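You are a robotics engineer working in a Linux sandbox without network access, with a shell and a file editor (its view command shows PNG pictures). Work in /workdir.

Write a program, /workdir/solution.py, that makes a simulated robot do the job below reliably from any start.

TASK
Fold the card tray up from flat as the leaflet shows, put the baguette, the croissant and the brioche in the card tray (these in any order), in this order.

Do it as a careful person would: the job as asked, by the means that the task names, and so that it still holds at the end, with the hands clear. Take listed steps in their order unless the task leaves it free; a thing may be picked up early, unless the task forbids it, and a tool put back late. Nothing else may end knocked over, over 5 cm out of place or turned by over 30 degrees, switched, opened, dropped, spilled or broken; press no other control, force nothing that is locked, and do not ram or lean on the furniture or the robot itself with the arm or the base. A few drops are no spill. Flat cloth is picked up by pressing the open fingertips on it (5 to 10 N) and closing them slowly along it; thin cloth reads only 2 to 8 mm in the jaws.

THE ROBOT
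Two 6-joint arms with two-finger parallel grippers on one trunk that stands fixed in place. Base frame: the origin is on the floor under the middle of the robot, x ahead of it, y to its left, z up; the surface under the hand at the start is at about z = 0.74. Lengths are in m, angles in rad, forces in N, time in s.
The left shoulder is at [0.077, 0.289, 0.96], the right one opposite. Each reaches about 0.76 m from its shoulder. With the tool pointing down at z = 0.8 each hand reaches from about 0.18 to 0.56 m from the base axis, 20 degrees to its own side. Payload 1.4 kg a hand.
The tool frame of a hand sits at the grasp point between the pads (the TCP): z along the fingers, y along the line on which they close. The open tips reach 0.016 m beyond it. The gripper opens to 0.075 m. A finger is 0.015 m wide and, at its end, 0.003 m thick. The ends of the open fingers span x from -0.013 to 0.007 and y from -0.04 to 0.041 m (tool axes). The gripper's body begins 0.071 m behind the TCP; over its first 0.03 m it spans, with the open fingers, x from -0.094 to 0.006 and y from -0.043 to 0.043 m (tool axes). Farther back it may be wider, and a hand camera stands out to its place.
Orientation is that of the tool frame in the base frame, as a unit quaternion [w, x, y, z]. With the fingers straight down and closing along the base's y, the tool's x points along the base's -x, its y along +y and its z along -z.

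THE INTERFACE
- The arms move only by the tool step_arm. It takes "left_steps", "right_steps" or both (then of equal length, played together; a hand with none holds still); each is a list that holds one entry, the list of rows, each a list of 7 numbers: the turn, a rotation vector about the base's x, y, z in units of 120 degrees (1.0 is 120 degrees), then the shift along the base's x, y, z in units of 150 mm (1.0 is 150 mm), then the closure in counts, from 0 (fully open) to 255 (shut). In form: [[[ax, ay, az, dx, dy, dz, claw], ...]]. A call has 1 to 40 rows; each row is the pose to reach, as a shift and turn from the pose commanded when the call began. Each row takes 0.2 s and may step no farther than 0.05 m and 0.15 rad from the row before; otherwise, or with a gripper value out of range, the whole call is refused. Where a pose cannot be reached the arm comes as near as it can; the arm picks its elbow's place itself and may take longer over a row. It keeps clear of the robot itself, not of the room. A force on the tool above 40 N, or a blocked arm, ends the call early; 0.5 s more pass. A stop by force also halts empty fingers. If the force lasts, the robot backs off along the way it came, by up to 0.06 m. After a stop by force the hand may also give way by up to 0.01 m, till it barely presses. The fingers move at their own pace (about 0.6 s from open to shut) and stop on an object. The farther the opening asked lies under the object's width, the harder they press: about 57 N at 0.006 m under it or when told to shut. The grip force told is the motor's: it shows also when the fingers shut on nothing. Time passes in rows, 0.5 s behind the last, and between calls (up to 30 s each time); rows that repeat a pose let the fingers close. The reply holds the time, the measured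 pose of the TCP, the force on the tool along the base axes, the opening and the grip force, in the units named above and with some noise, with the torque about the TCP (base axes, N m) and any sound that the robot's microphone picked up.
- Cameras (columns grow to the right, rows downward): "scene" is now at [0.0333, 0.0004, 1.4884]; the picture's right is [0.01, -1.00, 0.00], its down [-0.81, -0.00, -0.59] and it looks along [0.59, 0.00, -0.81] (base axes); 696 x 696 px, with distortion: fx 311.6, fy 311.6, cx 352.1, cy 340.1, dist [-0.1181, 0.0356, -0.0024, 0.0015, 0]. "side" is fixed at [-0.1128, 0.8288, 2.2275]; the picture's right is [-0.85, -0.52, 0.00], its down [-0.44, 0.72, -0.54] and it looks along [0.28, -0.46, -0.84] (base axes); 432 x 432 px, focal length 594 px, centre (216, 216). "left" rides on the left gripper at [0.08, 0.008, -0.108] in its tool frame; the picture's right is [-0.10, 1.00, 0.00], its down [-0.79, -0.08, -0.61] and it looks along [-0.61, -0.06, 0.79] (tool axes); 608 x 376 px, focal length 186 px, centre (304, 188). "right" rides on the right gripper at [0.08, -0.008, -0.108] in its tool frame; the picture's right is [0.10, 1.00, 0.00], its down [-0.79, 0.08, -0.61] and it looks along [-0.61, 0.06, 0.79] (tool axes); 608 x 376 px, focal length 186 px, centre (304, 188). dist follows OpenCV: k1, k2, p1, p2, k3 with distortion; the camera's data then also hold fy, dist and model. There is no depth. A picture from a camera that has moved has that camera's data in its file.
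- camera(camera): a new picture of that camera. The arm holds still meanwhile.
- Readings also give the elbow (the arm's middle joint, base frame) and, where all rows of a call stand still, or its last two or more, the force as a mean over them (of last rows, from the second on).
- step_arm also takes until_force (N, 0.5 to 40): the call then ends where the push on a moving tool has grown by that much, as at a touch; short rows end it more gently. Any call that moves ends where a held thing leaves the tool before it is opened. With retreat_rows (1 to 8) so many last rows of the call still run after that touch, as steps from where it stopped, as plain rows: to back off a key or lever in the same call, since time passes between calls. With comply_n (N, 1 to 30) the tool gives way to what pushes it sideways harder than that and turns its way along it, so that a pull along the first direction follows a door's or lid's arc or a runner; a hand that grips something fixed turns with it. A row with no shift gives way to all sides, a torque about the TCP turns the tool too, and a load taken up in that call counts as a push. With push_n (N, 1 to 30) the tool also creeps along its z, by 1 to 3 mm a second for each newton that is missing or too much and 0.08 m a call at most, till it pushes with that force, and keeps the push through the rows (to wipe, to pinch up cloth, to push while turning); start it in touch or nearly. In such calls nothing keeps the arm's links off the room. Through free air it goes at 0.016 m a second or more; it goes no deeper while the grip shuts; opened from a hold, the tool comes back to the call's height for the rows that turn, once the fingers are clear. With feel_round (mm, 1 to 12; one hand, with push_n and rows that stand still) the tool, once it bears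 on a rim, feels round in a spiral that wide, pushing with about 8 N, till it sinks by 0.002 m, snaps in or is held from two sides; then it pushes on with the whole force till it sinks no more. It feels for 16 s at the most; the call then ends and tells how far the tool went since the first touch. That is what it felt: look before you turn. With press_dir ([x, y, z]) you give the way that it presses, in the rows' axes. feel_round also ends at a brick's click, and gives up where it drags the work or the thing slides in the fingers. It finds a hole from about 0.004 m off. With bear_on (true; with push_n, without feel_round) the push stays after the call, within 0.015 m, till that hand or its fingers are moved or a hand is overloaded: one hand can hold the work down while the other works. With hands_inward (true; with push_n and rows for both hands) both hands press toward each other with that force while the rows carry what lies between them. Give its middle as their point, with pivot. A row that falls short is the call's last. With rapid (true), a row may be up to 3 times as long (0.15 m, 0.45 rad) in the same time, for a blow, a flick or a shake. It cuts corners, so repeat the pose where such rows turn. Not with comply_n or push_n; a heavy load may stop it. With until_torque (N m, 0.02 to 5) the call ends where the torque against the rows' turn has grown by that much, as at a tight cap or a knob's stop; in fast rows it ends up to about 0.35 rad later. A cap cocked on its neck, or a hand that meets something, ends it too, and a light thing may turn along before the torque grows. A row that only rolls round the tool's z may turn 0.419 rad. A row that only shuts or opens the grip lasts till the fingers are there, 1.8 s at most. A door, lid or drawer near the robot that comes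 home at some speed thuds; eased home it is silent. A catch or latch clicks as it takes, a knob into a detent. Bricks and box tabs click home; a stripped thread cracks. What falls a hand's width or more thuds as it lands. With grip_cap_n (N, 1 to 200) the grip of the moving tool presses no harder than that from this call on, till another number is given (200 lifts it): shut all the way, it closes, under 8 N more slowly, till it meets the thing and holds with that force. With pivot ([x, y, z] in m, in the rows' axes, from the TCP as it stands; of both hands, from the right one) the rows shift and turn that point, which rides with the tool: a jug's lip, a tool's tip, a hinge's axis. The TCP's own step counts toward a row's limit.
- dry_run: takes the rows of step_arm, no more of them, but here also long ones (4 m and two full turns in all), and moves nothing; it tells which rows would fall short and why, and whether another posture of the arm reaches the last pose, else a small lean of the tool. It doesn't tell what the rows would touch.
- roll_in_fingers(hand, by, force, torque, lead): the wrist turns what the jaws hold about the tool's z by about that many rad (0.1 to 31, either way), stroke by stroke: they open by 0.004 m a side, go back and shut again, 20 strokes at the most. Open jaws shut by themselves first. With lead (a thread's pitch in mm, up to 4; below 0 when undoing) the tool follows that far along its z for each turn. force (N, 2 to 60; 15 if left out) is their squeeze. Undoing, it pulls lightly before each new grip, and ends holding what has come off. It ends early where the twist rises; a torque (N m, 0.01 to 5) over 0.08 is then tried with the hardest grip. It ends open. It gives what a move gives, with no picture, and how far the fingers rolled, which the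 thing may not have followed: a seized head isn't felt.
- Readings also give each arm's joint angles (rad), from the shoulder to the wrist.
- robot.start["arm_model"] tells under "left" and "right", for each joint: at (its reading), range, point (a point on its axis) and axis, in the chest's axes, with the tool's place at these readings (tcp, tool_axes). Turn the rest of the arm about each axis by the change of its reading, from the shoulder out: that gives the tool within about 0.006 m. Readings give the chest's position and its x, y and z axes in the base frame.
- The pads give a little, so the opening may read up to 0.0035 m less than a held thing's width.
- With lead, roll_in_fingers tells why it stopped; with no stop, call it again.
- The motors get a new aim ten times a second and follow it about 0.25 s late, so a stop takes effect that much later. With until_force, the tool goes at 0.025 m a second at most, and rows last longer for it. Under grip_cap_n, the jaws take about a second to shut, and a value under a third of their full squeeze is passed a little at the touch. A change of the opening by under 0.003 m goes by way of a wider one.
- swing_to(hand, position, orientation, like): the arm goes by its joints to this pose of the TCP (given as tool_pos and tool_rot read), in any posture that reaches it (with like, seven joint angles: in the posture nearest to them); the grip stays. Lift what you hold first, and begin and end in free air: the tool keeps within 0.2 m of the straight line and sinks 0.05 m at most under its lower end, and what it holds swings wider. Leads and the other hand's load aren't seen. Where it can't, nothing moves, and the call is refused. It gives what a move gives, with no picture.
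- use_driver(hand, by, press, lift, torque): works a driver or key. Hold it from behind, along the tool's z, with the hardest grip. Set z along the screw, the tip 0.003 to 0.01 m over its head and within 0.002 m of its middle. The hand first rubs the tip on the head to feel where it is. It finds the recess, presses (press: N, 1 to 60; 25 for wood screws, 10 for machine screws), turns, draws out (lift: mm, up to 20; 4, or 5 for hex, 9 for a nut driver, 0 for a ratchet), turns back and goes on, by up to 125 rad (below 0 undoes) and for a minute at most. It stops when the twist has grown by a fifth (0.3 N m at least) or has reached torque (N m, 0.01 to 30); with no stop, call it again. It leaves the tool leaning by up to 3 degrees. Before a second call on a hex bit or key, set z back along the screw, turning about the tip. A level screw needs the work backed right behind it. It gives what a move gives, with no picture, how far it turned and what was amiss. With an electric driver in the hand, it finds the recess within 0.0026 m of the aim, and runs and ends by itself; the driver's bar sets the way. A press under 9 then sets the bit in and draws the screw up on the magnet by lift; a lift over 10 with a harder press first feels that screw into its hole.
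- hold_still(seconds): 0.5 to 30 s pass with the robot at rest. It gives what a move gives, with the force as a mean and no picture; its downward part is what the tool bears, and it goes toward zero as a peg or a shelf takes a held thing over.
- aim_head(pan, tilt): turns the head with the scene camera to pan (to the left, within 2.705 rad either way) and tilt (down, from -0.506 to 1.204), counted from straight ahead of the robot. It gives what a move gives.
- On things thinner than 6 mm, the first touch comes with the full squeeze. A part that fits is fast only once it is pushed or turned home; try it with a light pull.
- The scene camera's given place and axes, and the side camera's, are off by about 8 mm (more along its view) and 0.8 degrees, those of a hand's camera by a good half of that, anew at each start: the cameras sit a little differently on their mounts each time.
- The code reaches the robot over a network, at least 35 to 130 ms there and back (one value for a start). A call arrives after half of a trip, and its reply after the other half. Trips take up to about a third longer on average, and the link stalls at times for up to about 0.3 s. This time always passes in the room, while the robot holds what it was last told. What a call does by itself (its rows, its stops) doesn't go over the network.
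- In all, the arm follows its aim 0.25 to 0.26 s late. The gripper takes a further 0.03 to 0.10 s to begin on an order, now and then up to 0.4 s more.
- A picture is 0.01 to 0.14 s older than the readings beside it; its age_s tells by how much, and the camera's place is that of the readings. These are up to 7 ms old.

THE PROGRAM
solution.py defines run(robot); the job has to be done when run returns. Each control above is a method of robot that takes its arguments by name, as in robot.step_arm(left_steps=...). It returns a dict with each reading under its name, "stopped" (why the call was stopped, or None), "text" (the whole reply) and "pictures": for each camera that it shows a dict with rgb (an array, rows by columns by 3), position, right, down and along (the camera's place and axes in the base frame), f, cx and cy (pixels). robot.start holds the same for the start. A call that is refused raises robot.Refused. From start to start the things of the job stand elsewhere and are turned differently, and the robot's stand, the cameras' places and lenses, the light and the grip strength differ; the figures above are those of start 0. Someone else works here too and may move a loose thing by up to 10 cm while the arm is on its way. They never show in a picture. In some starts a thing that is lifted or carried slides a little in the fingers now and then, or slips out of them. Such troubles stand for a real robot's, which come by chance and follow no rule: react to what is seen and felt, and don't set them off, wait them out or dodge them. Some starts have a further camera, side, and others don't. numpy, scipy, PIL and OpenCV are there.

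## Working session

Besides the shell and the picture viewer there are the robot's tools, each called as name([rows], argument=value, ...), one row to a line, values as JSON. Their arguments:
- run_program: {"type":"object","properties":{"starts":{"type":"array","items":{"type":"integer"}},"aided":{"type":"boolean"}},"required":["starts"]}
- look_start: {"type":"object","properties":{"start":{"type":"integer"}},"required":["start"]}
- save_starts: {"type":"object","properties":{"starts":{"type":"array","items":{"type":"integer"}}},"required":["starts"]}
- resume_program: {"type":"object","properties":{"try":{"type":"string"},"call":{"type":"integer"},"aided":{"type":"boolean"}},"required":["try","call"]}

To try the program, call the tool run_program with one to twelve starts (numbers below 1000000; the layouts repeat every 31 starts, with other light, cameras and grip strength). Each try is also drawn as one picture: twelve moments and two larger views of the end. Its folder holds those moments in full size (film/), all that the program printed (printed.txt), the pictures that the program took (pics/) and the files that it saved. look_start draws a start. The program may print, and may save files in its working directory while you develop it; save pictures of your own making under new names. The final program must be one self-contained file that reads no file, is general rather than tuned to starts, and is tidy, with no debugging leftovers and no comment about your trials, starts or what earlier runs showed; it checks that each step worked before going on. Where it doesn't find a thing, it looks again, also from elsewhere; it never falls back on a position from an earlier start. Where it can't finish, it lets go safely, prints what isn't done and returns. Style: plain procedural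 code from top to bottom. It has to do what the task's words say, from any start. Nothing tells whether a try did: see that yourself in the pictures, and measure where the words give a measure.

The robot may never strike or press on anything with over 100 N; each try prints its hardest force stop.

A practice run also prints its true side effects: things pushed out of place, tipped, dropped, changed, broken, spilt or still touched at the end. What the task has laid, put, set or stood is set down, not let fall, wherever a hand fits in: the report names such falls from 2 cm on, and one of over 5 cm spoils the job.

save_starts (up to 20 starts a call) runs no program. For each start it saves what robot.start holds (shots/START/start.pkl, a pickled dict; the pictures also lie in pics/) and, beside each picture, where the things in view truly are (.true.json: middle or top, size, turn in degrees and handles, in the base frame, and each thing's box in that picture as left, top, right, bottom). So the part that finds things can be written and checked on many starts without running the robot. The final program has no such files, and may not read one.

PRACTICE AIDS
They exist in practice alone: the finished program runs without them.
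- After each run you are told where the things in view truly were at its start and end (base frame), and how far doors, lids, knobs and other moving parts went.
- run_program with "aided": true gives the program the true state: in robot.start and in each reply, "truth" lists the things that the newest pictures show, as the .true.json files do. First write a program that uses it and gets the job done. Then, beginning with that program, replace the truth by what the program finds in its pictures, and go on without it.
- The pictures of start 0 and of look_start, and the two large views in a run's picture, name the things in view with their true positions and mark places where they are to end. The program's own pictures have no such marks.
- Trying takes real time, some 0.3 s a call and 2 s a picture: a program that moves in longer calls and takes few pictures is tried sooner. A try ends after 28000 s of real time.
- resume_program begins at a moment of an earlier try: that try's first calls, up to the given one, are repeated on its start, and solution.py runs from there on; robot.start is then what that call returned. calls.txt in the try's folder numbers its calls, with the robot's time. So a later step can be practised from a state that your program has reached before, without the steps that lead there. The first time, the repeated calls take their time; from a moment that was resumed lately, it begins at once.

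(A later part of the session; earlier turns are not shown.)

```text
start 71: the program ran to its end; ended at 1176 s after 1088 calls; force stops 1, the hardest at 40 N; side effects: none; picture: runs/096_start71/film.png
truly, at the start (base frame, m): card tray middle [0.427, 0.175, 0.741], turned -96.0 degrees; baguette middle [0.533, -0.173, 0.77], turned -158.0 degrees; card tray inside top [0.431, 0.174, 0.742], turned -96.0 degrees; croissant middle [0.371, -0.238, 0.771], turned -158.0 degrees; brioche middle [0.442, -0.177, 0.78], turned -158.0 degrees; card tray right front ear middle [0.303, 0.04, 0.741], turned to 0.0 degrees (shut 90.0, open 0.0); card tray front wall middle [0.317, 0.187, 0.741], turned to 0.0 degrees (shut 90.0, open 0.0); card tray right outer wall middle [0.413, 0.043, 0.741], turned to 0.0 degrees (shut 90.0, open 0.0); card tray right wall top middle [0.41, 0.019, 0.741], turned to 0.0 degrees (shut 90.0, open 0.0); card tray right inner wall middle [0.407, -0.005, 0.741], turned to 0.0 degrees (shut 90.0, open 0.0); card tray left front ear middle [0.335, 0.334, 0.741], turned to 0.0 degrees (shut 90.0, open 0.0); card tray right back ear middle [0.519, 0.016, 0.741], turned to 0.0 degrees (shut 90.0, open 0.0); card tray back wall middle [0.537, 0.163, 0.741], turned to 0.0 degrees (shut 90.0, open 0.0); card tray left outer wall middle [0.442, 0.307, 0.741], turned to 0.0 degrees (shut 90.0, open 0.0); card tray left wall top middle [0.444, 0.331, 0.741], turned to 0.0 degrees (shut 90.0, open 0.0); card tray left inner wall middle [0.447, 0.355, 0.741], turned to 0.0 degrees (shut 90.0, open 0.0)
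truly, at the end (base frame, m): card tray middle [0.386, 0.097, 0.741], turned -93.0 degrees; baguette middle [0.419, 0.1, 0.76], turned 177.0 degrees; card tray inside top [0.39, 0.097, 0.742], turned -93.0 degrees; croissant middle [0.35, 0.142, 0.761], turned 5.0 degrees; brioche middle [0.347, 0.025, 0.77], turned -62.0 degrees; card tray left front ear middle [0.341, 0.208, 0.764], turned to 89.6 degrees (shut 90.0, open 0.0); card tray left wall top middle [0.391, 0.205, 0.785], turned to 91.2 degrees (shut 90.0, open 0.0); card tray left outer wall middle [0.391, 0.208, 0.763], turned to 89.3 degrees (shut 90.0, open 0.0); card tray left inner wall middle [0.391, 0.203, 0.763], turned to 87.8 degrees (shut 90.0, open 0.0); wooden bread board middle [0.451, -0.206, 0.746], turned -158.0 degrees; card tray left back ear middle [0.442, 0.203, 0.764], turned to 89.6 degrees (shut 90.0, open 0.0)
truly, parts that move: card tray right front ear turns from 90 (shut) to 0 (open) degrees: 0 at the start, -3.1 to 160 on the way, 89.6 at the end; card tray front wall turns from 90 (shut) to 0 (open) degrees: 0 at the start, 0 to 139.3 on the way, 86.1 at the end; card tray right outer wall turns from 90 (shut) to 0 (open) degrees: 0 at the start, -0.1 to 91 on the way, 89.3 at the end; card tray right wall top turns from 90 (shut) to 0 (open) degrees: 0 at the start, 0 to 132.5 on the way, 87.7 at the end; card tray right inner wall turns from 90 (shut) to 0 (open) degrees: 0 at the start, -6.1 to 107.8 on the way, 91.3 at the end; card tray left front ear turns from 90 (shut) to 0 (open) degrees: 0 at the start, -2.8 to 159.2 on the way, 89.6 at the end; card tray right back ear turns from 90 (shut) to 0 (open) degrees: 0 at the start, -12.8 to 161.1 on the way, 89.6 at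 the end; card tray back wall turns from 90 (shut) to 0 (open) degrees: 0 at the start, 0 to 143.6 on the way, 86.1 at the end
Backing off at 233 s: the tray is not where it was
Backing off at 284 s: the tray is not where it was
Backing off at 672 s: an end flap does not come up; an ear may lie on it
Backing off at 961 s: stopped in row 6 (left hand): the force on the tool passed its limit at 40 N (the readings are from after the stop); the commanded pose is now the measured one
Done: the tray is folded and the breads are in it.

start 77: the program ran to its end; ended at 799 s after 791 calls; force stops 0; side effects: none; picture: runs/096_start77/film.png
truly, at the start (base frame, m): card tray middle [0.513, 0.246, 0.741], turned 67.0 degrees; baguette middle [0.637, -0.374, 0.77], turned 157.0 degrees; card tray inside top [0.509, 0.247, 0.742], turned 67.0 degrees; croissant middle [0.476, -0.306, 0.771], turned 157.0 degrees; brioche middle [0.57, -0.313, 0.78], turned 157.0 degrees; card tray left back ear middle [0.355, 0.151, 0.741], turned to 0.0 degrees (shut 90.0, open 0.0); card tray left inner wall middle [0.443, 0.078, 0.741], turned to 0.0 degrees (shut 90.0, open 0.0); card tray left wall top middle [0.452, 0.101, 0.741], turned to 0.0 degrees (shut 90.0, open 0.0); card tray left outer wall middle [0.462, 0.123, 0.741], turned to 0.0 degrees (shut 90.0, open 0.0); card tray back wall middle [0.411, 0.288, 0.741], turned to 0.0 degrees (shut 90.0, open 0.0); card tray left front ear middle [0.557, 0.067, 0.741], turned to 0.0 degrees (shut 90.0, open 0.0); wooden bread board middle [0.556, -0.34, 0.746], turned 157.0 degrees
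truly, at the end (base frame, m): card tray middle [0.402, 0.05, 0.741], turned 90.0 degrees; baguette middle [0.448, 0.06, 0.76], turned -178.0 degrees; card tray inside top [0.398, 0.05, 0.742], turned 90.0 degrees; croissant middle [0.361, 0.092, 0.761], turned -177.0 degrees; brioche middle [0.365, -0.024, 0.77], turned 144.0 degrees; card tray right back ear middle [0.353, 0.159, 0.764], turned to 89.7 degrees (shut 90.0, open 0.0); card tray right wall top middle [0.403, 0.159, 0.785], turned to 88.3 degrees (shut 90.0, open 0.0); card tray right outer wall middle [0.403, 0.161, 0.763], turned to 89.3 degrees (shut 90.0, open 0.0); card tray right inner wall middle [0.403, 0.156, 0.764], turned to 90.8 degrees (shut 90.0, open 0.0); wooden bread board middle [0.557, -0.34, 0.746], turned 157.0 degrees; card tray right front ear middle [0.453, 0.158, 0.764], turned to 89.6 degrees (shut 90.0, open 0.0)
truly, parts that move: card tray left back ear turns from 90 (shut) to 0 (open) degrees: 0 at the start, -8.3 to 154.7 on the way, 89.7 at the end; card tray left inner wall turns from 90 (shut) to 0 (open) degrees: 0 at the start, -6 to 109.4 on the way, 90 at the end; card tray left wall top turns from 90 (shut) to 0 (open) degrees: 0 at the start, 0 to 131.8 on the way, 89.1 at the end; card tray left outer wall turns from 90 (shut) to 0 (open) degrees: 0 at the start, -0.1 to 90.6 on the way, 89.3 at the end; card tray back wall turns from 90 (shut) to 0 (open) degrees: 0 at the start, -0.1 to 141.3 on the way, 86.7 at the end; card tray left front ear turns from 90 (shut) to 0 (open) degrees: 0 at the start, -20.3 to 168.1 on the way, 89.6 at the end; card tray right back ear turns from 90 (shut) to 0 (open) degrees: 0 at the start, -9 to 164 on the way, 89.7 at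 the end; card tray right outer wall turns from 90 (shut) to 0 (open) degrees: 0 at the start, -3.2 to 89.7 on the way, 89.3 at the end
Done: the tray is folded and the breads are in it.

start 78: the program ran to its end; ended at 337 s after 334 calls; force stops 0; side effects: none; picture: runs/096_start78/film.png
truly, at the start (base frame, m): card tray middle [0.471, 0.235, 0.741], turned 104.0 degrees; baguette middle [0.552, -0.111, 0.77], turned -107.0 degrees; card tray inside top [0.467, 0.234, 0.742], turned 104.0 degrees; croissant middle [0.501, -0.279, 0.771], turned -107.0 degrees; brioche middle [0.498, -0.185, 0.78], turned -107.0 degrees; card tray back wall middle [0.363, 0.208, 0.741], turned to 0.0 degrees (shut 90.0, open 0.0); card tray left back ear middle [0.401, 0.064, 0.741], turned to 0.0 degrees (shut 90.0, open 0.0); card tray right back ear middle [0.328, 0.351, 0.741], turned to 0.0 degrees (shut 90.0, open 0.0); card tray left outer wall middle [0.503, 0.106, 0.741], turned to 0.0 degrees (shut 90.0, open 0.0); card tray left wall top middle [0.509, 0.082, 0.741], turned to 0.0 degrees (shut 90.0, open 0.0); card tray left inner wall middle [0.515, 0.059, 0.741], turned to 0.0 degrees (shut 90.0, open 0.0); card tray right outer wall middle [0.438, 0.364, 0.741], turned to 0.0 degrees (shut 90.0, open 0.0); card tray right wall top middle [0.432, 0.387, 0.741], turned to 0.0 degrees (shut 90.0, open 0.0); card tray right inner wall middle [0.426, 0.411, 0.741], turned to 0.0 degrees (shut 90.0, open 0.0); card tray front wall middle [0.578, 0.262, 0.741], turned to 0.0 degrees (shut 90.0, open 0.0); card tray left front ear middle [0.613, 0.118, 0.741], turned to 0.0 degrees (shut 90.0, open 0.0)
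truly, at the end (base frame, m): card tray middle [0.382, 0.181, 0.741], turned 92.0 degrees; baguette middle [0.552, -0.111, 0.77], turned -107.0 degrees; card tray inside top [0.378, 0.181, 0.742], turned 92.0 degrees; croissant middle [0.501, -0.279, 0.771], turned -107.0 degrees; brioche middle [0.498, -0.185, 0.78], turned -107.0 degrees; card tray right back ear middle [0.285, 0.326, 0.761], turned to -1.4 degrees (shut 90.0, open 0.0); card tray right inner wall middle [0.376, 0.362, 0.742], turned to 0.1 degrees (shut 90.0, open 0.0); card tray right wall top middle [0.377, 0.338, 0.741], turned to 1.0 degrees (shut 90.0, open 0.0); card tray right outer wall middle [0.377, 0.314, 0.741], turned to 0.2 degrees (shut 90.0, open 0.0); card tray right front ear middle [0.481, 0.332, 0.755], turned to 1.8 degrees (shut 90.0, open 0.0); card tray back wall middle [0.291, 0.178, 0.763], turned to 83.1 degrees (shut 90.0, open 0.0)
truly, parts that move: card tray back wall turns from 90 (shut) to 0 (open) degrees: 0 at the start, 0 to 141.8 on the way, 83.1 at the end; card tray left back ear turns from 90 (shut) to 0 (open) degrees: 0 at the start, -9.1 to 0 on the way, -0.9 at the end; card tray right back ear turns from 90 (shut) to 0 (open) degrees: 0 at the start, -10.6 to 20.3 on the way, -1.4 at the end; card tray left outer wall turns from 90 (shut) to 0 (open) degrees: 0 at the start, -0.1 to 0.6 on the way, 0.3 at the end; card tray left wall top turns from 90 (shut) to 0 (open) degrees: 0 at the start, 0 to 0.4 on the way, 0.4 at the end; card tray left inner wall turns from 90 (shut) to 0 (open) degrees: 0 at the start, 0 to 0 on the way, -0 at the end; card tray right outer wall turns from 90 (shut) to 0 (open) degrees: 0 at the start, -2.6 to 0.4 on the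 way, 0.2 at the end; card tray right wall top turns from 90 (shut) to 0 (open) degrees: 0 at the start, -0.1 to 1.3 on the way, 1 at the end
Backing off at 266 s: a long wall is not in the fingers
Backing off at 283 s: the tray is not to be seen
Backing off at 296 s: the tray is not to be seen
Backing off at 308 s: the tray is not to be seen
Backing off at 321 s: the tray is not to be seen
Backing off at 335 s: the tray is not to be seen
Not done: the tray is not folded (the tray is not to be seen); the baguette was not seen in the tray; the croissant was not seen in the tray; the brioche was not seen in the tray

start 79: the program ran to its end; ended at 860 s after 841 calls; force stops 0; side effects: croissant broken; picture: runs/096_start79/film.png
truly, at the start (base frame, m): card tray middle [0.447, 0.291, 0.741], turned -121.0 degrees; baguette middle [0.632, -0.242, 0.77], turned -163.0 degrees; card tray inside top [0.45, 0.289, 0.742], turned -121.0 degrees; croissant middle [0.465, -0.293, 0.771], turned -163.0 degrees; brioche middle [0.541, -0.239, 0.78], turned -163.0 degrees; card tray right inner wall middle [0.353, 0.135, 0.741], turned to 0.0 degrees (shut 90.0, open 0.0); card tray right wall top middle [0.366, 0.156, 0.741], turned to 0.0 degrees (shut 90.0, open 0.0); card tray right outer wall middle [0.378, 0.177, 0.741], turned to 0.0 degrees (shut 90.0, open 0.0); card tray right front ear middle [0.277, 0.22, 0.741], turned to 0.0 degrees (shut 90.0, open 0.0); card tray right back ear middle [0.464, 0.108, 0.741], turned to 0.0 degrees (shut 90.0, open 0.0); card tray front wall middle [0.352, 0.348, 0.741], turned to 0.0 degrees (shut 90.0, open 0.0); card tray back wall middle [0.541, 0.234, 0.741], turned to 0.0 degrees (shut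 90.0, open 0.0); wooden bread board middle [0.548, -0.268, 0.746], turned -163.0 degrees; card tray leaflet middle [0.715, 0.129, 0.873], turned -93.0 degrees; card tray left outer wall middle [0.515, 0.405, 0.741], turned to 0.0 degrees (shut 90.0, open 0.0)
truly, at the end (base frame, m): card tray middle [0.382, 0.046, 0.741], turned -89.0 degrees; baguette middle [0.417, 0.047, 0.76], turned -179.0 degrees; card tray inside top [0.386, 0.046, 0.742], turned -89.0 degrees; croissant middle [0.342, 0.075, 0.755], turned 10.0 degrees; brioche middle [0.342, -0.029, 0.77], turned -153.0 degrees; card tray left front ear middle [0.329, 0.154, 0.764], turned to 89.6 degrees (shut 90.0, open 0.0); card tray left wall top middle [0.38, 0.155, 0.785], turned to 88.1 degrees (shut 90.0, open 0.0); card tray left outer wall middle [0.38, 0.157, 0.763], turned to 89.3 degrees (shut 90.0, open 0.0); card tray left inner wall middle [0.38, 0.152, 0.764], turned to 90.9 degrees (shut 90.0, open 0.0); card tray left back ear middle [0.43, 0.156, 0.763], turned to 89.7 degrees (shut 90.0, open 0.0); wooden bread board middle [0.548, -0.268, 0.746], turned -163.0 degrees
truly, parts that move: card tray right inner wall turns from 90 (shut) to 0 (open) degrees: 0 at the start, -6.1 to 108.5 on the way, 90.8 at the end; card tray right wall top turns from 90 (shut) to 0 (open) degrees: 0 at the start, -0.1 to 133.5 on the way, 88.3 at the end; card tray right outer wall turns from 90 (shut) to 0 (open) degrees: 0 at the start, -0.1 to 90.1 on the way, 89.3 at the end; card tray right front ear turns from 90 (shut) to 0 (open) degrees: 0 at the start, -16.6 to 170.1 on the way, 89.7 at the end; card tray right back ear turns from 90 (shut) to 0 (open) degrees: 0 at the start, -27.4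 to 165.5 on the way, 89.7 at the end; card tray front wall turns from 90 (shut) to 0 (open) degrees: 0 at the start, 0 to 144.8 on the way, 86.1 at the end; card tray back wall turns from 90 (shut) to 0 (open) degrees: 0 at the start, 0 to 146 on the way, 87.2 at the end; card tray left outer wall turns from 90 (shut) to 0 (open) degrees: 0 at the start, -4.5 to 90.6 on the way, 89.3 at the end
Backing off at 730 s: the croissant is not in the fingers
Done: the tray is folded and the breads are in it.

start 80: the program ran to its end; ended at 795 s after 751 calls; force stops 0; side effects: none; picture: runs/096_start80/film.png
truly, at the start (base frame, m): card tray middle [0.434, 0.227, 0.741], turned -80.0 degrees; baguette middle [0.63, -0.192, 0.77], turned -165.0 degrees; card tray inside top [0.438, 0.227, 0.742], turned -80.0 degrees; croissant middle [0.461, -0.237, 0.771], turned -165.0 degrees; brioche middle [0.539, -0.185, 0.78], turned -165.0 degrees; card tray right front ear middle [0.353, 0.062, 0.741], turned to 0.0 degrees (shut 90.0, open 0.0); card tray front wall middle [0.326, 0.207, 0.741], turned to 0.0 degrees (shut 90.0, open 0.0); card tray right outer wall middle [0.458, 0.096, 0.741], turned to 0.0 degrees (shut 90.0, open 0.0); card tray right wall top middle [0.462, 0.072, 0.741], turned to 0.0 degrees (shut 90.0, open 0.0); card tray right inner wall middle [0.466, 0.048, 0.741], turned to 0.0 degrees (shut 90.0, open 0.0); card tray left front ear middle [0.301, 0.353, 0.741], turned to 0.0 degrees (shut 90.0, open 0.0); card tray right back ear middle [0.568, 0.1, 0.741], turned to 0.0 degrees (shut 90.0, open 0.0); card tray left outer wall middle [0.411, 0.358, 0.741], turned to 0.0 degrees (shut 90.0, open 0.0); card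 tray back wall middle [0.543, 0.246, 0.741], turned to 0.0 degrees (shut 90.0, open 0.0); card tray left wall top middle [0.407, 0.382, 0.741], turned to 0.0 degrees (shut 90.0, open 0.0); card tray left inner wall middle [0.403, 0.405, 0.741], turned to 0.0 degrees (shut 90.0, open 0.0)
truly, at the end (base frame, m): card tray middle [0.382, 0.046, 0.741], turned -90.0 degrees; baguette middle [0.424, 0.046, 0.76], turned 180.0 degrees; card tray inside top [0.386, 0.046, 0.742], turned -90.0 degrees; croissant middle [0.343, 0.072, 0.761], turned 12.0 degrees; brioche middle [0.344, -0.022, 0.77], turned 169.0 degrees; card tray left front ear middle [0.332, 0.154, 0.764], turned to 89.6 degrees (shut 90.0, open 0.0); card tray left wall top middle [0.382, 0.155, 0.785], turned to 87.8 degrees (shut 90.0, open 0.0); card tray left outer wall middle [0.382, 0.157, 0.763], turned to 89.3 degrees (shut 90.0, open 0.0); card tray left inner wall middle [0.382, 0.152, 0.764], turned to 91.2 degrees (shut 90.0, open 0.0); card tray left back ear middle [0.433, 0.154, 0.764], turned to 89.6 degrees (shut 90.0, open 0.0)
truly, parts that move: card tray right front ear turns from 90 (shut) to 0 (open) degrees: 0 at the start, -19.7 to 158.4 on the way, 89.6 at the end; card tray front wall turns from 90 (shut) to 0 (open) degrees: 0 at the start, 0 to 145.8 on the way, 86.2 at the end; card tray right outer wall turns from 90 (shut) to 0 (open) degrees: 0 at the start, 0 to 89.7 on the way, 89.3 at the end; card tray right wall top turns from 90 (shut) to 0 (open) degrees: 0 at the start, -0.2 to 137.6 on the way, 88.5 at the end; card tray right inner wall turns from 90 (shut) to 0 (open) degrees: 0 at the start, -6.2 to 108 on the way, 90.5 at the end; card tray left front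 ear turns from 90 (shut) to 0 (open) degrees: 0 at the start, -20.2 to 156.9 on the way, 89.6 at the end; card tray right back ear turns from 90 (shut) to 0 (open) degrees: 0 at the start, -19.2 to 165 on the way, 89.6 at the end; card tray left outer wall turns from 90 (shut) to 0 (open) degrees: 0 at the start, -5.2 to 90.7 on the way, 89.3 at the end
Done: the tray is folded and the breads are in it.

start 81: the program ran to its end; ended at 878 s after 841 calls; force stops 1, the hardest at 40 N; side effects: none; picture: runs/096_start81/film.png
truly, at the start (base frame, m): card tray middle [0.473, 0.135, 0.741], turned -120.0 degrees; baguette middle [0.541, -0.405, 0.77], turned 130.0 degrees; card tray inside top [0.477, 0.133, 0.742], turned -120.0 degrees; croissant middle [0.428, -0.271, 0.771], turned 130.0 degrees; brioche middle [0.508, -0.32, 0.78], turned 130.0 degrees; card tray right front ear middle [0.304, 0.062, 0.741], turned to 0.0 degrees (shut 90.0, open 0.0); card tray front wall middle [0.378, 0.191, 0.741], turned to 0.0 degrees (shut 90.0, open 0.0); card tray right outer wall middle [0.406, 0.02, 0.741], turned to 0.0 degrees (shut 90.0, open 0.0); card tray right wall top middle [0.393, -0.001, 0.741], turned to 0.0 degrees (shut 90.0, open 0.0); card tray right inner wall middle [0.381, -0.022, 0.741], turned to 0.0 degrees (shut 90.0, open 0.0); card tray right back ear middle [0.492, -0.048, 0.741], turned to 0.0 degrees (shut 90.0, open 0.0); card tray back wall middle [0.569, 0.079, 0.741], turned to 0.0 degrees (shut 90.0, open 0.0); card tray left front ear middle [0.454, 0.317, 0.741], turned to 0.0 degrees (shut 90.0, open 0.0); card tray left outer wall middle [0.54, 0.249, 0.741], turned to 0.0 degrees (shut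 90.0, open 0.0); card tray left wall top middle [0.553, 0.27, 0.741], turned to 0.0 degrees (shut 90.0, open 0.0); card tray left inner wall middle [0.565, 0.291, 0.741], turned to 0.0 degrees (shut 90.0, open 0.0)
truly, at the end (base frame, m): card tray middle [0.41, 0.038, 0.741], turned -89.0 degrees; baguette middle [0.449, 0.042, 0.76], turned -180.0 degrees; card tray inside top [0.414, 0.038, 0.742], turned -89.0 degrees; croissant middle [0.369, 0.068, 0.761], turned 175.0 degrees; brioche middle [0.373, -0.032, 0.77], turned 161.0 degrees; wooden bread board middle [0.484, -0.337, 0.746], turned 130.0 degrees; card tray left front ear middle [0.357, 0.145, 0.764], turned to 89.6 degrees (shut 90.0, open 0.0); card tray left wall top middle [0.407, 0.147, 0.785], turned to 87.7 degrees (shut 90.0, open 0.0); card tray left outer wall middle [0.407, 0.149, 0.763], turned to 89.3 degrees (shut 90.0, open 0.0); card tray left inner wall middle [0.407, 0.144, 0.764], turned to 91.3 degrees (shut 90.0, open 0.0)
truly, parts that move: card tray right front ear turns from 90 (shut) to 0 (open) degrees: 0 at the start, -12.9 to 158.2 on the way, 89.6 at the end; card tray front wall turns from 90 (shut) to 0 (open) degrees: 0 at the start, 0 to 143.6 on the way, 86.1 at the end; card tray right outer wall turns from 90 (shut) to 0 (open) degrees: 0 at the start, -0.1 to 90.7 on the way, 89.3 at the end; card tray right wall top turns from 90 (shut) to 0 (open) degrees: 0 at the start, -0.1 to 133 on the way, 91 at the end; card tray right inner wall turns from 90 (shut) to 0 (open) degrees: 0 at the start, -5.9 to 106.7 on the way, 88 at the end; card tray right back ear turns from 90 (shut) to 0 (open) degrees: 0 at the start, -19.7 to 164.3 on the way, 89.7 at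 the end; card tray back wall turns from 90 (shut) to 0 (open) degrees: 0 at the start, 0 to 144.9 on the way, 86.2 at the end; card tray left front ear turns from 90 (shut) to 0 (open) degrees: 0 at the start, -14.6 to 158.4 on the way, 89.6 at the end
Backing off at 602 s: stopped in row 2 (left hand): the force on the tool passed its limit at 40 N (the readings are from after the stop); the commanded pose is now the measured one
Done: the tray is folded and the breads are in it.
```

```bash
cd /workdir; for s in 63 65 66 68 69 70 71 77 78 79 80 81; do echo $s $(stat -c %y runs/096_start$s/solution.py | cut -c12-19) $(stat -c %y runs/096_start$s/calls.txt | cut -c12-19) $(ls -t runs/096_start$s/pics | head -1 | xargs -I{} stat -c %y runs/096_start$s/pics/{} | cut -c12-19) $(stat -c %y runs/096_start$s/film.png | cut -c12-19); done; nproc; cat src/c_fold.py | sed -n '1,135p'
```

```text
63 02:48:52 00:00:00 00:00:00 00:00:00
65 02:47:42 00:00:00 00:00:00 00:00:00
66 02:48:20 00:00:00 00:00:00 00:00:00
68 02:48:19 00:00:00 00:00:00 00:00:00
69 02:47:44 00:00:00 00:00:00 00:00:00
70 02:48:56 00:00:00 00:00:00 00:00:00
71 02:48:54 00:00:00 00:00:00 00:00:00
77 02:48:56 00:00:00 00:00:00 00:00:00
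78 02:47:44 00:00:00 00:00:00 00:00:00
79 02:48:19 00:00:00 00:00:00 00:00:00
80 02:47:44 00:00:00 00:00:00 00:00:00
81 02:48:16 00:00:00 00:00:00 00:00:00
2

# ---------------------------------------------------------------- holding and shifting the tray

def brushes(hand, p, R):
    """Whether the gripper's body would touch the table, the bread or a panel that stands up."""
    (origin, T), hull = S.frame[hand], p + HULL @ R.T
    v, u, z = ((hull - origin) @ T).T
    hit = (z < 0.012) | (z < 0.07) & (abs(turned(hull[:, :2] - S.board[0], -S.board[1])) < BOARD[2]).all(1)
    for k in (1, -1):
        if ('wall', k) in S.standing:
            hit |= (abs(k * v - 0.092) < 0.02) & (abs(u) < 0.2) & (z < 0.048)
        if ('ears', k) in S.standing:
            hit |= (abs(k * u - 0.108) < 0.018) & (abs(v) < 0.1) & (z < 0.055)
    return hit.any()


def holds(hand, places, push):
    """Options for pressing the tray down at one of the places (cost, place)."""
    options = []
    for (cost, place), lean, pitch in product(places, (15, 25, 35, 45, 53), (0, 15, 30)):
        place, R = A([*place, 0.001]), pointing(hand, lean, pitch)
        p, axes, _, force = on_tray(hand, place, R, push=push)
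        joints = inverse(hand, p, axes)[0]
        share = min(1, STRAIN / np.linalg.norm(forward(hand, joints + wind_up(hand, joints, force))[0] - p))
        options.append((cost + abs(lean - 30) / 100 + pitch / 60 + 3 * (1 - share), (place, R, share * A(push)),
                        [target(p, axes, push=share * force), on_tray(hand, place + 0.055 * UP, R)]))
    return options


def hold(hand, place, R, push):
    """Sets the shut fingertips on the tray's base and leaves them pressing."""
    travel(hand, [on_tray(hand, place + [-0.02, SIDE[hand] * 0.04, 0.11], R, 255)])
    go(hand, [on_tray(hand, place + [-0.005, SIDE[hand] * 0.005, 0.06], R)])
    locate(hand)
    go(hand, [on_tray(hand, place + 0.008 * UP, R, 255)])
    go(hand, [on_tray(hand, place, R, push=-2 * UP)], least=3)
    go(hand, [on_tray(hand, place, R, push=push[2] * UP)])
    go(hand, [target(measured(hand)[0], S.goal[hand][1], None, S.frame[hand][1] @ push)], gain=0)
    log('hold', where(hand), S.last[hand + '_wrist_force'])  #D


def lift_off(hands):
    """Takes the push off the tips where they stand, then raises them."""
    for hand in hands:
        S.goal[hand] = measured(hand)[0], S.goal[hand][1]
    play({h: [target(*S.goal[h], push=-3 * UP), target(S.goal[h][0] + 0.012 * UP, S.goal[h][1])] for h in hands}, least=3)
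    play({h: [target(S.goal[h][0] + 0.05 * UP, S.goal[h][1])] for h in hands})


def aside(hand):
    """Takes a hand up and over to its own side of the tray."""
    (p, R), origin, side = S.goal[hand], S.frame[hand][0], SIDE[hand]
    y = side * max(side * origin[1] + 0.22, 0.06)
    if side * (p[1] - y) < -0.01:
        travel(hand, [target([*p[:2], max(p[2], 0.87)], R), target([min(origin[0], 0.36), y, 0.88], R)])
    elif p[2] < 0.86:
        travel(hand, [target([*p[:2], 0.88], R)])


def drag(way, turn):
    """Slides the tray over the table under the fingertips."""
    def options(hand, places):
        (origin, T), found = S.frame[hand], []
        for (cost, place), lean, pitch in product(places, (15, 30, 45), (10, 25, 40)):
            place, R = A([*place, 0.001]), pointing(hand, lean, pitch)
            start, end = origin + T @ place, origin + way + rz(turn) @ T @ place
            pulled = end + 0.018 * (end - start) / max(np.linalg.norm(end - start), 0.004) - 0.01 * UP
            tips = start + 0.08 * UP, start, pulled, end + 0.06 * UP
            if not brushes(hand, start - R @ TIP, R):
                found.append((cost + (lean + pitch) / 60, (place, T.T @ R), [target(tip - R @ TIP, R) for tip in tips]))
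        return found

    def places(side):
        across = (0.14, 0.18) if S.angle['top', side] == 0 else (0.06,)
        return [(-v * 5 + u, (v, side * u)) for u in across for v in (0, -0.05)]

    try:
        right, left = plan('left', options('right', places(-1)), options('left', places(1)), careful=False)
        grips = {'right': right, 'left': left}
    except Trouble:
        alone = [(cost, hand, grip) for hand in SIDE for cost, grip, targets in options(hand, [(0, (0, 0))])
                 if shapes(hand, targets, careful=False) is not None]
        if not alone:
            raise
        _, hand, grip = min(alone, key=lambda option: option[0])
        grips, turn = {hand: grip}, 0
        aside(OTHER[hand])
    for hand in grips:
        aside(hand)
    for hand, (place, R) in grips.items():
        travel(hand, [on_tray(hand, place + 0.11 * UP, R, 255), on_tray(hand, place + 0.08 * UP, R)])
        locate(hand)
    misplaced = (S.tray[0] - np.mean([S.frame[hand][0] for hand in grips], 0)) * [1, 1, 0]
    goal, way = S.tray[0] + way, way + misplaced - np.clip(misplaced, -0.012, 0.012)
    play({hand: [on_tray(hand, place + 0.008 * UP, R, 255)] for hand, (place, R) in grips.items()})
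    play({hand: [on_tray(hand, place, R, push=-6 * UP)] for hand, (place, R) in grips.items()}, ramp=1)
    paths, tips = {hand: [] for hand in grips}, {hand: tip_on_tray(hand) for hand in grips}
    for hand in grips:
        origin, T = S.frame[hand]
        for t in np.linspace(0, 1, 4 + int(np.linalg.norm(way) / 0.008 + abs(turn) / 3)):
            S.frame[hand] = origin + t * way, rz(t * turn) @ T
            move = way + (rz(turn * (t + 0.5)) - rz(turn * (t - 0.5))) @ T @ tips[hand]
            pull = S.frame[hand][1].T @ (move * [3.6 if move[0] > 0 else 6, 4.5, 0]) / max(np.linalg.norm(move), 0.004)
            paths[hand].append(on_tray(hand, tips[hand], T.T @ rz(-t * turn) @ T @ grips[hand][1], push=pull - 6 * UP))
    play(paths, ramp=1.5)
    S.tray = goal, rz(turn) @ S.tray[1]
    lift_off(grips)
    survey()


def room_to_board(middle, yaw, board):
    """The gap between the bread board and the tray, were they to lie so. The blank needs room for a finger as well."""
    board = np.float32(board[0] + turned(BOARD, board[1]))
    tray = hull_of(middle + turned(footprint(S.angle) if S.loading else np.vstack([footprint({}), [0, -0.225]]), yaw))
    return min(-cv2.pointPolygonTest(one, corner.tolist(), True)
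               for one, other in ((board, tray), (tray, board)) for corner in other)


def place_for_tray(x, board):
    """The place at this distance that is nearest to the middle and leaves room to the board, on the way there too."""
    middle, yaw = S.tray[0][:2], yaw_of(S.tray[1])
    passing = min(0.008, room_to_board(middle, yaw, board))
    least, room = (0.03, 0.035) if S.loading else (0.11, 0.018)
    for y in np.arange(least, 0.5, 0.005):
        goal = A([x, y])
        if room_to_board(goal, 0, board) > room and all(
                room_to_board(middle + t * (goal - middle), (1 - t) * yaw, board) >= passing for t in (0.25, 0.5, 0.75)):
            return goal
    return A([x, middle[1]])


def shift(x, nearer, farther, askew=3, board=None):
    """Lays the tray square at about this distance from the robot."""
    for _ in range(4):
        way, yaw = place_for_tray(x, board or S.board) - S.tray[0][:2], yaw_of(S.tray[1])
```

View /workdir/runs/096_start78/film.png

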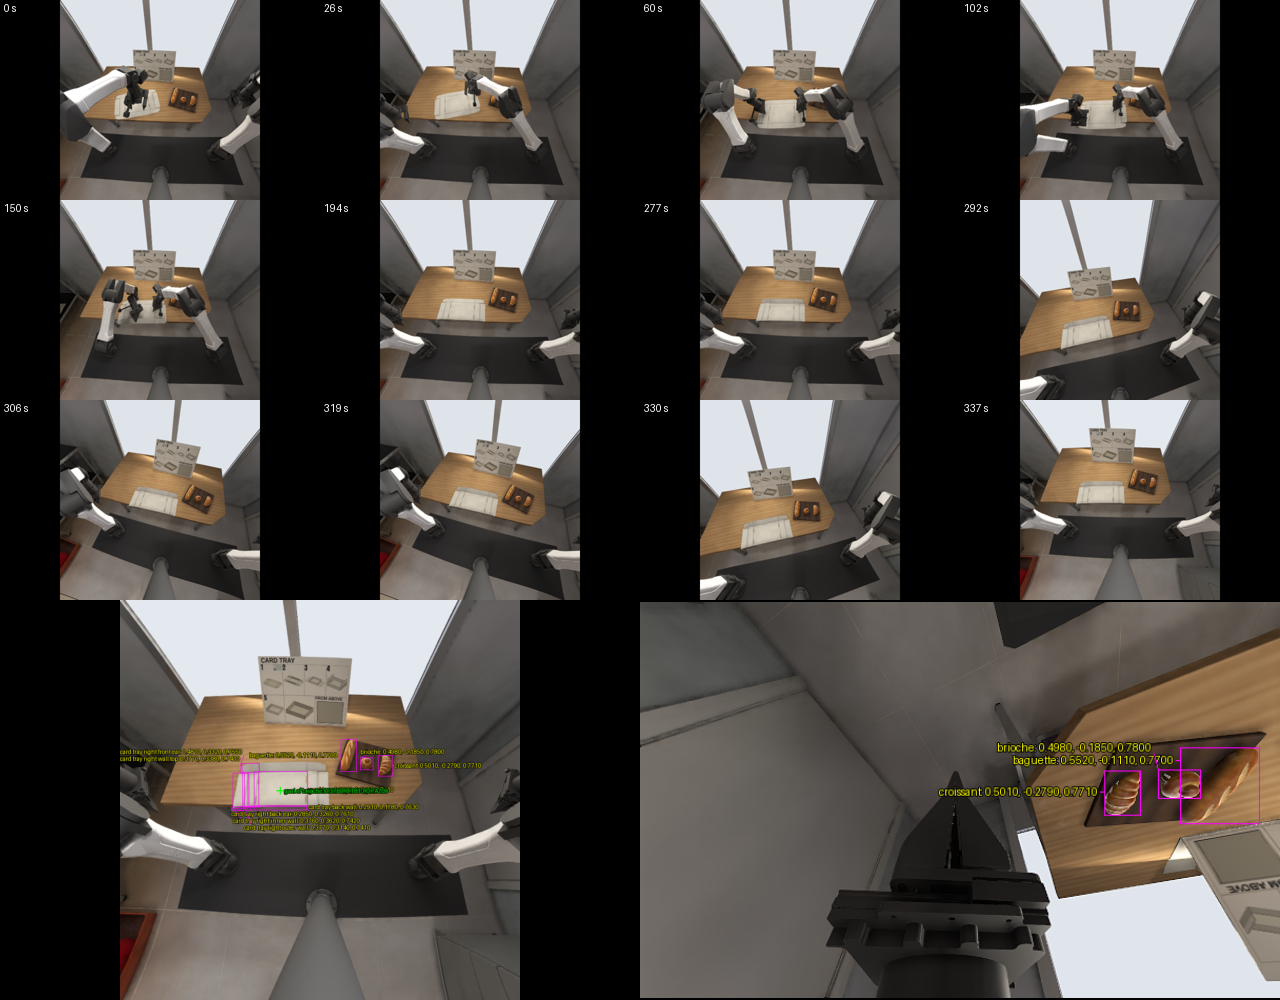

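```bash
cd /workdir; cp solution.py dev/solution_096.py; ls runs/096_start78/pics/*.png | tail -32 | xargs -n1 basename | tr '\n' ' '; echo; sed -n '/^def fold_wall/,/^def fold_end/p' src/c_fold.py | grep -v '#D' | head -190; sed -n '/^def known/,/^def /p' src/b_see.py
```

```text
060_scene.png 066_right.png 069_left.png 092_scene.png 102_right.png 114_left.png 195_scene.png 200_right.png 203_left.png 225_scene.png 233_right.png 245_left.png 302_scene.png 304_scene.png 306_scene.png 308_scene.png 316_scene.png 318_scene.png 320_scene.png 322_scene.png 330_scene.png 332_scene.png 334_scene.png 336_scene.png 344_scene.png 346_scene.png 348_scene.png 350_scene.png 358_scene.png 360_scene.png 362_scene.png 364_scene.png 
def fold_wall(a):
    """Folds the near (a = -1) or far long wall up with the left hand, while the right one holds the base down."""
    S.standing.add(('wall', a))
    pokes, pinches, grips = [], [], []
    for lean, pitch in product((0, 10), (0, 10, 20)):
        aim = stroke('left', 1, 1, EAR, a * 0.106, pointing('left', lean, pitch))[0]
        pokes.append(((lean + pitch) / 30, (lean, pitch),
                      [aim(0.1, 0.08), aim(0.1, 0), aim(0.085, 0, -12, -4), aim(0.06, 0.05)]))
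    for lean, roll in product((0, 15), (50, 44, 38)):
        pose = at_wall(a, 0.155, lean)
        pinches.append((lean / 30 + (50 - roll) / 12, (lean, roll),
                        [pose(0, -0.012, 0.08, SPREAD), pose(0, 0, 0, SPREAD), pose(roll, 0, 0, 0.04)]))
    for u, lean, roll in product((0.155, 0.08, 0.04), (0, 15, 22, 28), range(46, 61, 2)):
        pose = at_wall(a, u, lean)
        grips.append((lean / 200 - u + (60 - roll) / 5, (u, lean, roll),
                      [pose(0, 0, 0.07, 0), pose(roll, 0, 0.01, 0, press=2)]))
    places = [(u * 5 + abs(v - 0.02) * 5, (v, u)) for u in (-0.03, -0.06, -0.09) for v in (-0.02, 0.02, 0.05)
              if S.tray[0][0] + v > S.edge + 0.04]
    held, poke, pinch, grip = plan('left', holds('right', places, (0, 3, -18)), pokes, pinches, grips)
    aside('left')
    hold('right', *held)
    for again in range(4):
        aim, tip, correct = stroke('left', 1, 1, EAR, a * 0.106, pointing('left', *poke))
        travel('left', [on_tray('left', A([a * 0.05, 0.18, 0.09]), pointing('left', *poke), 255)])
        locate('left')
        S.unsure.add(('ear', a, 1))
        if again or S.angle['wall', a] == 0:
            buckle('left', aim, tip, correct, EAR_LENGTH, S.tray[0][0] + a * 0.1 > S.edge, POP, 2)
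        if raise_wall(a, at_wall(a, 0.155, pinch[0]), pinch[1]):
            break
    else:
        raise Trouble('a long wall does not come up')
    crease_wall(at_wall(a, *grip[:2]), grip[2])
    S.angle['wall', a] = 85
    aside('left')
    lift_off(['right'])


def fold_ears(hand):
    """Sweeps the two ears at one end far round, so that they spring back to lie along the end.

    The first push is low and far out, or the wall would tip in and jam the ear on the flap.
    """
    b = SIDE[hand]

    def sweep(a, angle, poses, z=None, push=0):
        (c, s), done = polar(angle), np.interp(angle, [35, 125], [0, 1])
        radius, z = 0.07 - 0.012 * done, z or np.interp(angle, [-5, 40], [0.013, 0.018])
        return on_tray(hand, A([a * (WALL + 0.003 - radius * s), b * (EAR + radius * c), z]),
                       pointing(hand, *(poses[0] + done * (poses[1] - poses[0]))), 255, push * A([-a * c, -b * s, 0]))

    def options(a):
        last = list(product((0, 15, 30), (0, 10, 20), (0, 45)))
        if a > 0:
            pairs = [((lean + 20 - pitch) / 60 + yaw / 100, A([(lean, pitch, yaw)] * 2)) for lean, pitch, yaw in last]
        else:
            firsts = (0, (20, -90)), (0.3, (15, -90)), (1, (15, 90)), (1.5, (8, 90)), (2, (0, 90))
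            pairs = [(cost + (lean + pitch) / 60 + yaw / 100, A([(lean, *first), (lean, pitch, yaw)]))
                     for (lean, pitch, yaw), (cost, first) in product(last, firsts)]
        stages = (-32, 0.08), (-32, 0), (35, 0), (80, 0), (150, 0)
        return [(cost, poses, [sweep(a, angle, poses, z) for angle, z in stages]) for cost, poses in pairs]

    def tray_moved(a, poses):
        origin = S.frame[hand][0]
        travel(hand, [on_tray(hand, A([a * 0.04, b * 0.17, 0.09]), pointing(hand, *poses[1]), 255)])
        locate(hand)
        return np.linalg.norm((S.frame[hand][0] - origin)[:2]) > 0.012

    S.standing.discard(('ears', b))
    sides = [a for a in (1, -1) if S.angle['ear', a, b] < 70]
    places = [(abs(u - 0.03) * 8, (0, -b * u)) for u in (0, 0.03, 0.06)]
    grip, *chosen = plan(hand, holds(OTHER[hand], places, (0, 0, -9)), *map(options, sides))
    aside(hand)
    hold(OTHER[hand], *grip)
    for a, poses in zip(sides, chosen):
        tray_moved(a, poses)
        S.unsure.add(('ear', a, b))
        for _ in range(3):
            go(hand, [sweep(a, -32, poses, 0.08), sweep(a, -32, poses, 0.025)])
            go(hand, [sweep(a, -32, poses)], least=4)
            go(hand, [sweep(a, angle, poses, push=0.5) for angle in range(-20, 41, 10)], least=2)
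            go(hand, [sweep(a, angle, poses, push=0.5) for angle in range(50, 151, 10)])
            far_round = b * tip_on_tray(hand)[1] < 0.075
            back = (130, None), (110, None), (85, None), (65, None), (65, 0.08)
            go(hand, [sweep(a, angle, poses[[1, 1]], z) for angle, z in back])
            S.angle['ear', a, b] = 68 if far_round else 10
            if not tray_moved(a, poses) and far_round:
                break
        else:
            raise Trouble('an ear does not go round')
        S.angle['ear', a, b] = 85
    S.standing.add(('ears', b))
    aside(hand)
    lift_off([OTHER[hand]])


# The fingertip's way as it kinks an end flap at its first crease and lays the inner wall far over, given like POP.
KINK = ((0.09, 0.01, -9.5, 1), (0.088, 0.02, -7, 1), (0.083, 0.031, -5.5, 0.5), (0.075, 0.04, -5, 0),
        (0.066, 0.044, -4, 0), (0.054, 0.045, -3.5, 0), (0.044, 0.041, -3, 0), (0.034, 0.035, -3, -1),
        (0.026, 0.029, -2.5, -2), (0.023, 0.021, -2, -3), (0.05, 0.04, 0, 0))

# The inner fingertip's way over an end that stands half up: out from the crease, height and opening in mm.
ROLL = A([(55, 57, 0), (30, 57, 10), (10, 57, 36), (-10, 54, 38), (-22, 51, 36), (-27, 48, 34)])


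def raise_flap(hand, aim):
    """Grips the inner wall, which stands up from the table, and pulls the flap upright; whether it was in the jaws."""
    def arc(angle, out=0):
        return aim(*(HEIGHT * polar(angle) + [-0.0025, 0.026]), out)

    go(hand, [aim(0.026, z, width=0.05) for z in (0.08, 0.05)])
    go(hand, [aim(0.026, 0.022, width=0.05)], least=4)
    go(hand, [arc(4)], least=6, grip_cap_n=50)
    held = 0.0006 < opening(hand) < 0.012
    if held:
        go(hand, [arc(angle, out) for angle, out in ((15, -1), (30, -1), (50, -1.5), (70, -2), (92, -3))], least=4)
        keep(S.robot.hold_still(seconds=2))
        go(hand, [arc(70), arc(45)], least=2)
    go(hand, [target(*S.goal[hand], claw_for(0.03))], least=3)
    go(hand, [aim(0.012, 0.1, width=0.03)])
    return held


def roll_flap(hand, aim, tip, pitch, lean):
    """Pushes the flap over the ears and its inner wall down, the outer finger backing it; whether that went down.

    Where it rests on the ears, the finger works it to and fro until it drops.
    """
    R = pointing(hand, lean, pitch)
    go(hand, [aim(0.06, 0.1, axes=R)])
    go(hand, [aim(d, z, -1, 0, width, R) for d, z, width in ROLL / 1000], least=4)
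    for d, out, down in ((-25, 0, 2), (-23, 1, 4), (-19, 3, 5), (-25, -1, 7), (-19, 4, 9), (-25, -1, 12), (-19, 4, 14)):
        go(hand, [aim(d / 1000, 0.036, out, -down, 0.031, pointing(hand, 0.6 * lean, pitch))], least=4)
        if tip()[1] < 0.038:
            break
    else:
        return False
    for _ in range(4):
        if tip()[1] < 0.028:
            break
        go(hand, [aim(-0.022, 0.025, 0.5, -down, 0.027, pointing(hand, 3, pitch))], least=3)
        down += 2.5
    return tip()[1] < 0.033


def pinch_end(hand, aim):
    """Squeezes the inner wall against the outer one, first midway, then at its foot; whether both were in the jaws."""
    def squeeze(z, down, force):
        p, R, _, _ = aim(-0.008, z, 0, 0, 0.007)
        go(hand, [target(p, R, 255, -down * UP)], least=6, grip_cap_n=force)

    squeeze(0.02, 4, 40)
    doubled = 0.0047 < opening(hand) < 0.02
    if doubled:
        go(hand, [aim(-0.018, 0.02, 0, 0, 0.022)], least=3)
        go(hand, [aim(-0.018, 0.011, 0, -1, 0.022)], least=4)
        squeeze(0.011, 0, 55)
        doubled = 0.0047 < opening(hand) < 0.01
        go(hand, [target(*S.goal[hand], 255)], least=5, grip_cap_n=8)
        go(hand, [target(S.goal[hand][0] - 0.008 * UP, S.goal[hand][1], 255, -12 * UP)], least=6)
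    p, R = measured(hand)[0], S.goal[hand][1]
    go(hand, [target(p, R, 255, -2 * UP)], least=3)
    go(hand, [target(p, R, claw_for(opening(hand) + 0.02))], least=3, grip_cap_n=50)
    go(hand, [aim(-0.017, 0.09, width=0.027)])
    return doubled


def press_ridge(hand):
    """Presses on the top of an end, which clicks its tabs home."""
    R, ridge = pointing(hand, 0, 0, 90), A([0, SIDE[hand] * 0.1085, 0.045])
    travel(hand, [on_tray(hand, ridge + 0.05 * UP, R, 60)])
    go(hand, [on_tray(hand, ridge + 0.005 * UP, R)], least=4)
    go(hand, [on_tray(hand, ridge, R, push=-14 * UP)], ramp=2)
    lift_off([hand])


def fold_end(hand):
def known():
    """The panels that are not in the midst of being folded."""
    return [name for name, (_, creases) in PANELS.items() if not any(crease[0] in S.unsure for crease in creases)]


def folded(name, angles):
```

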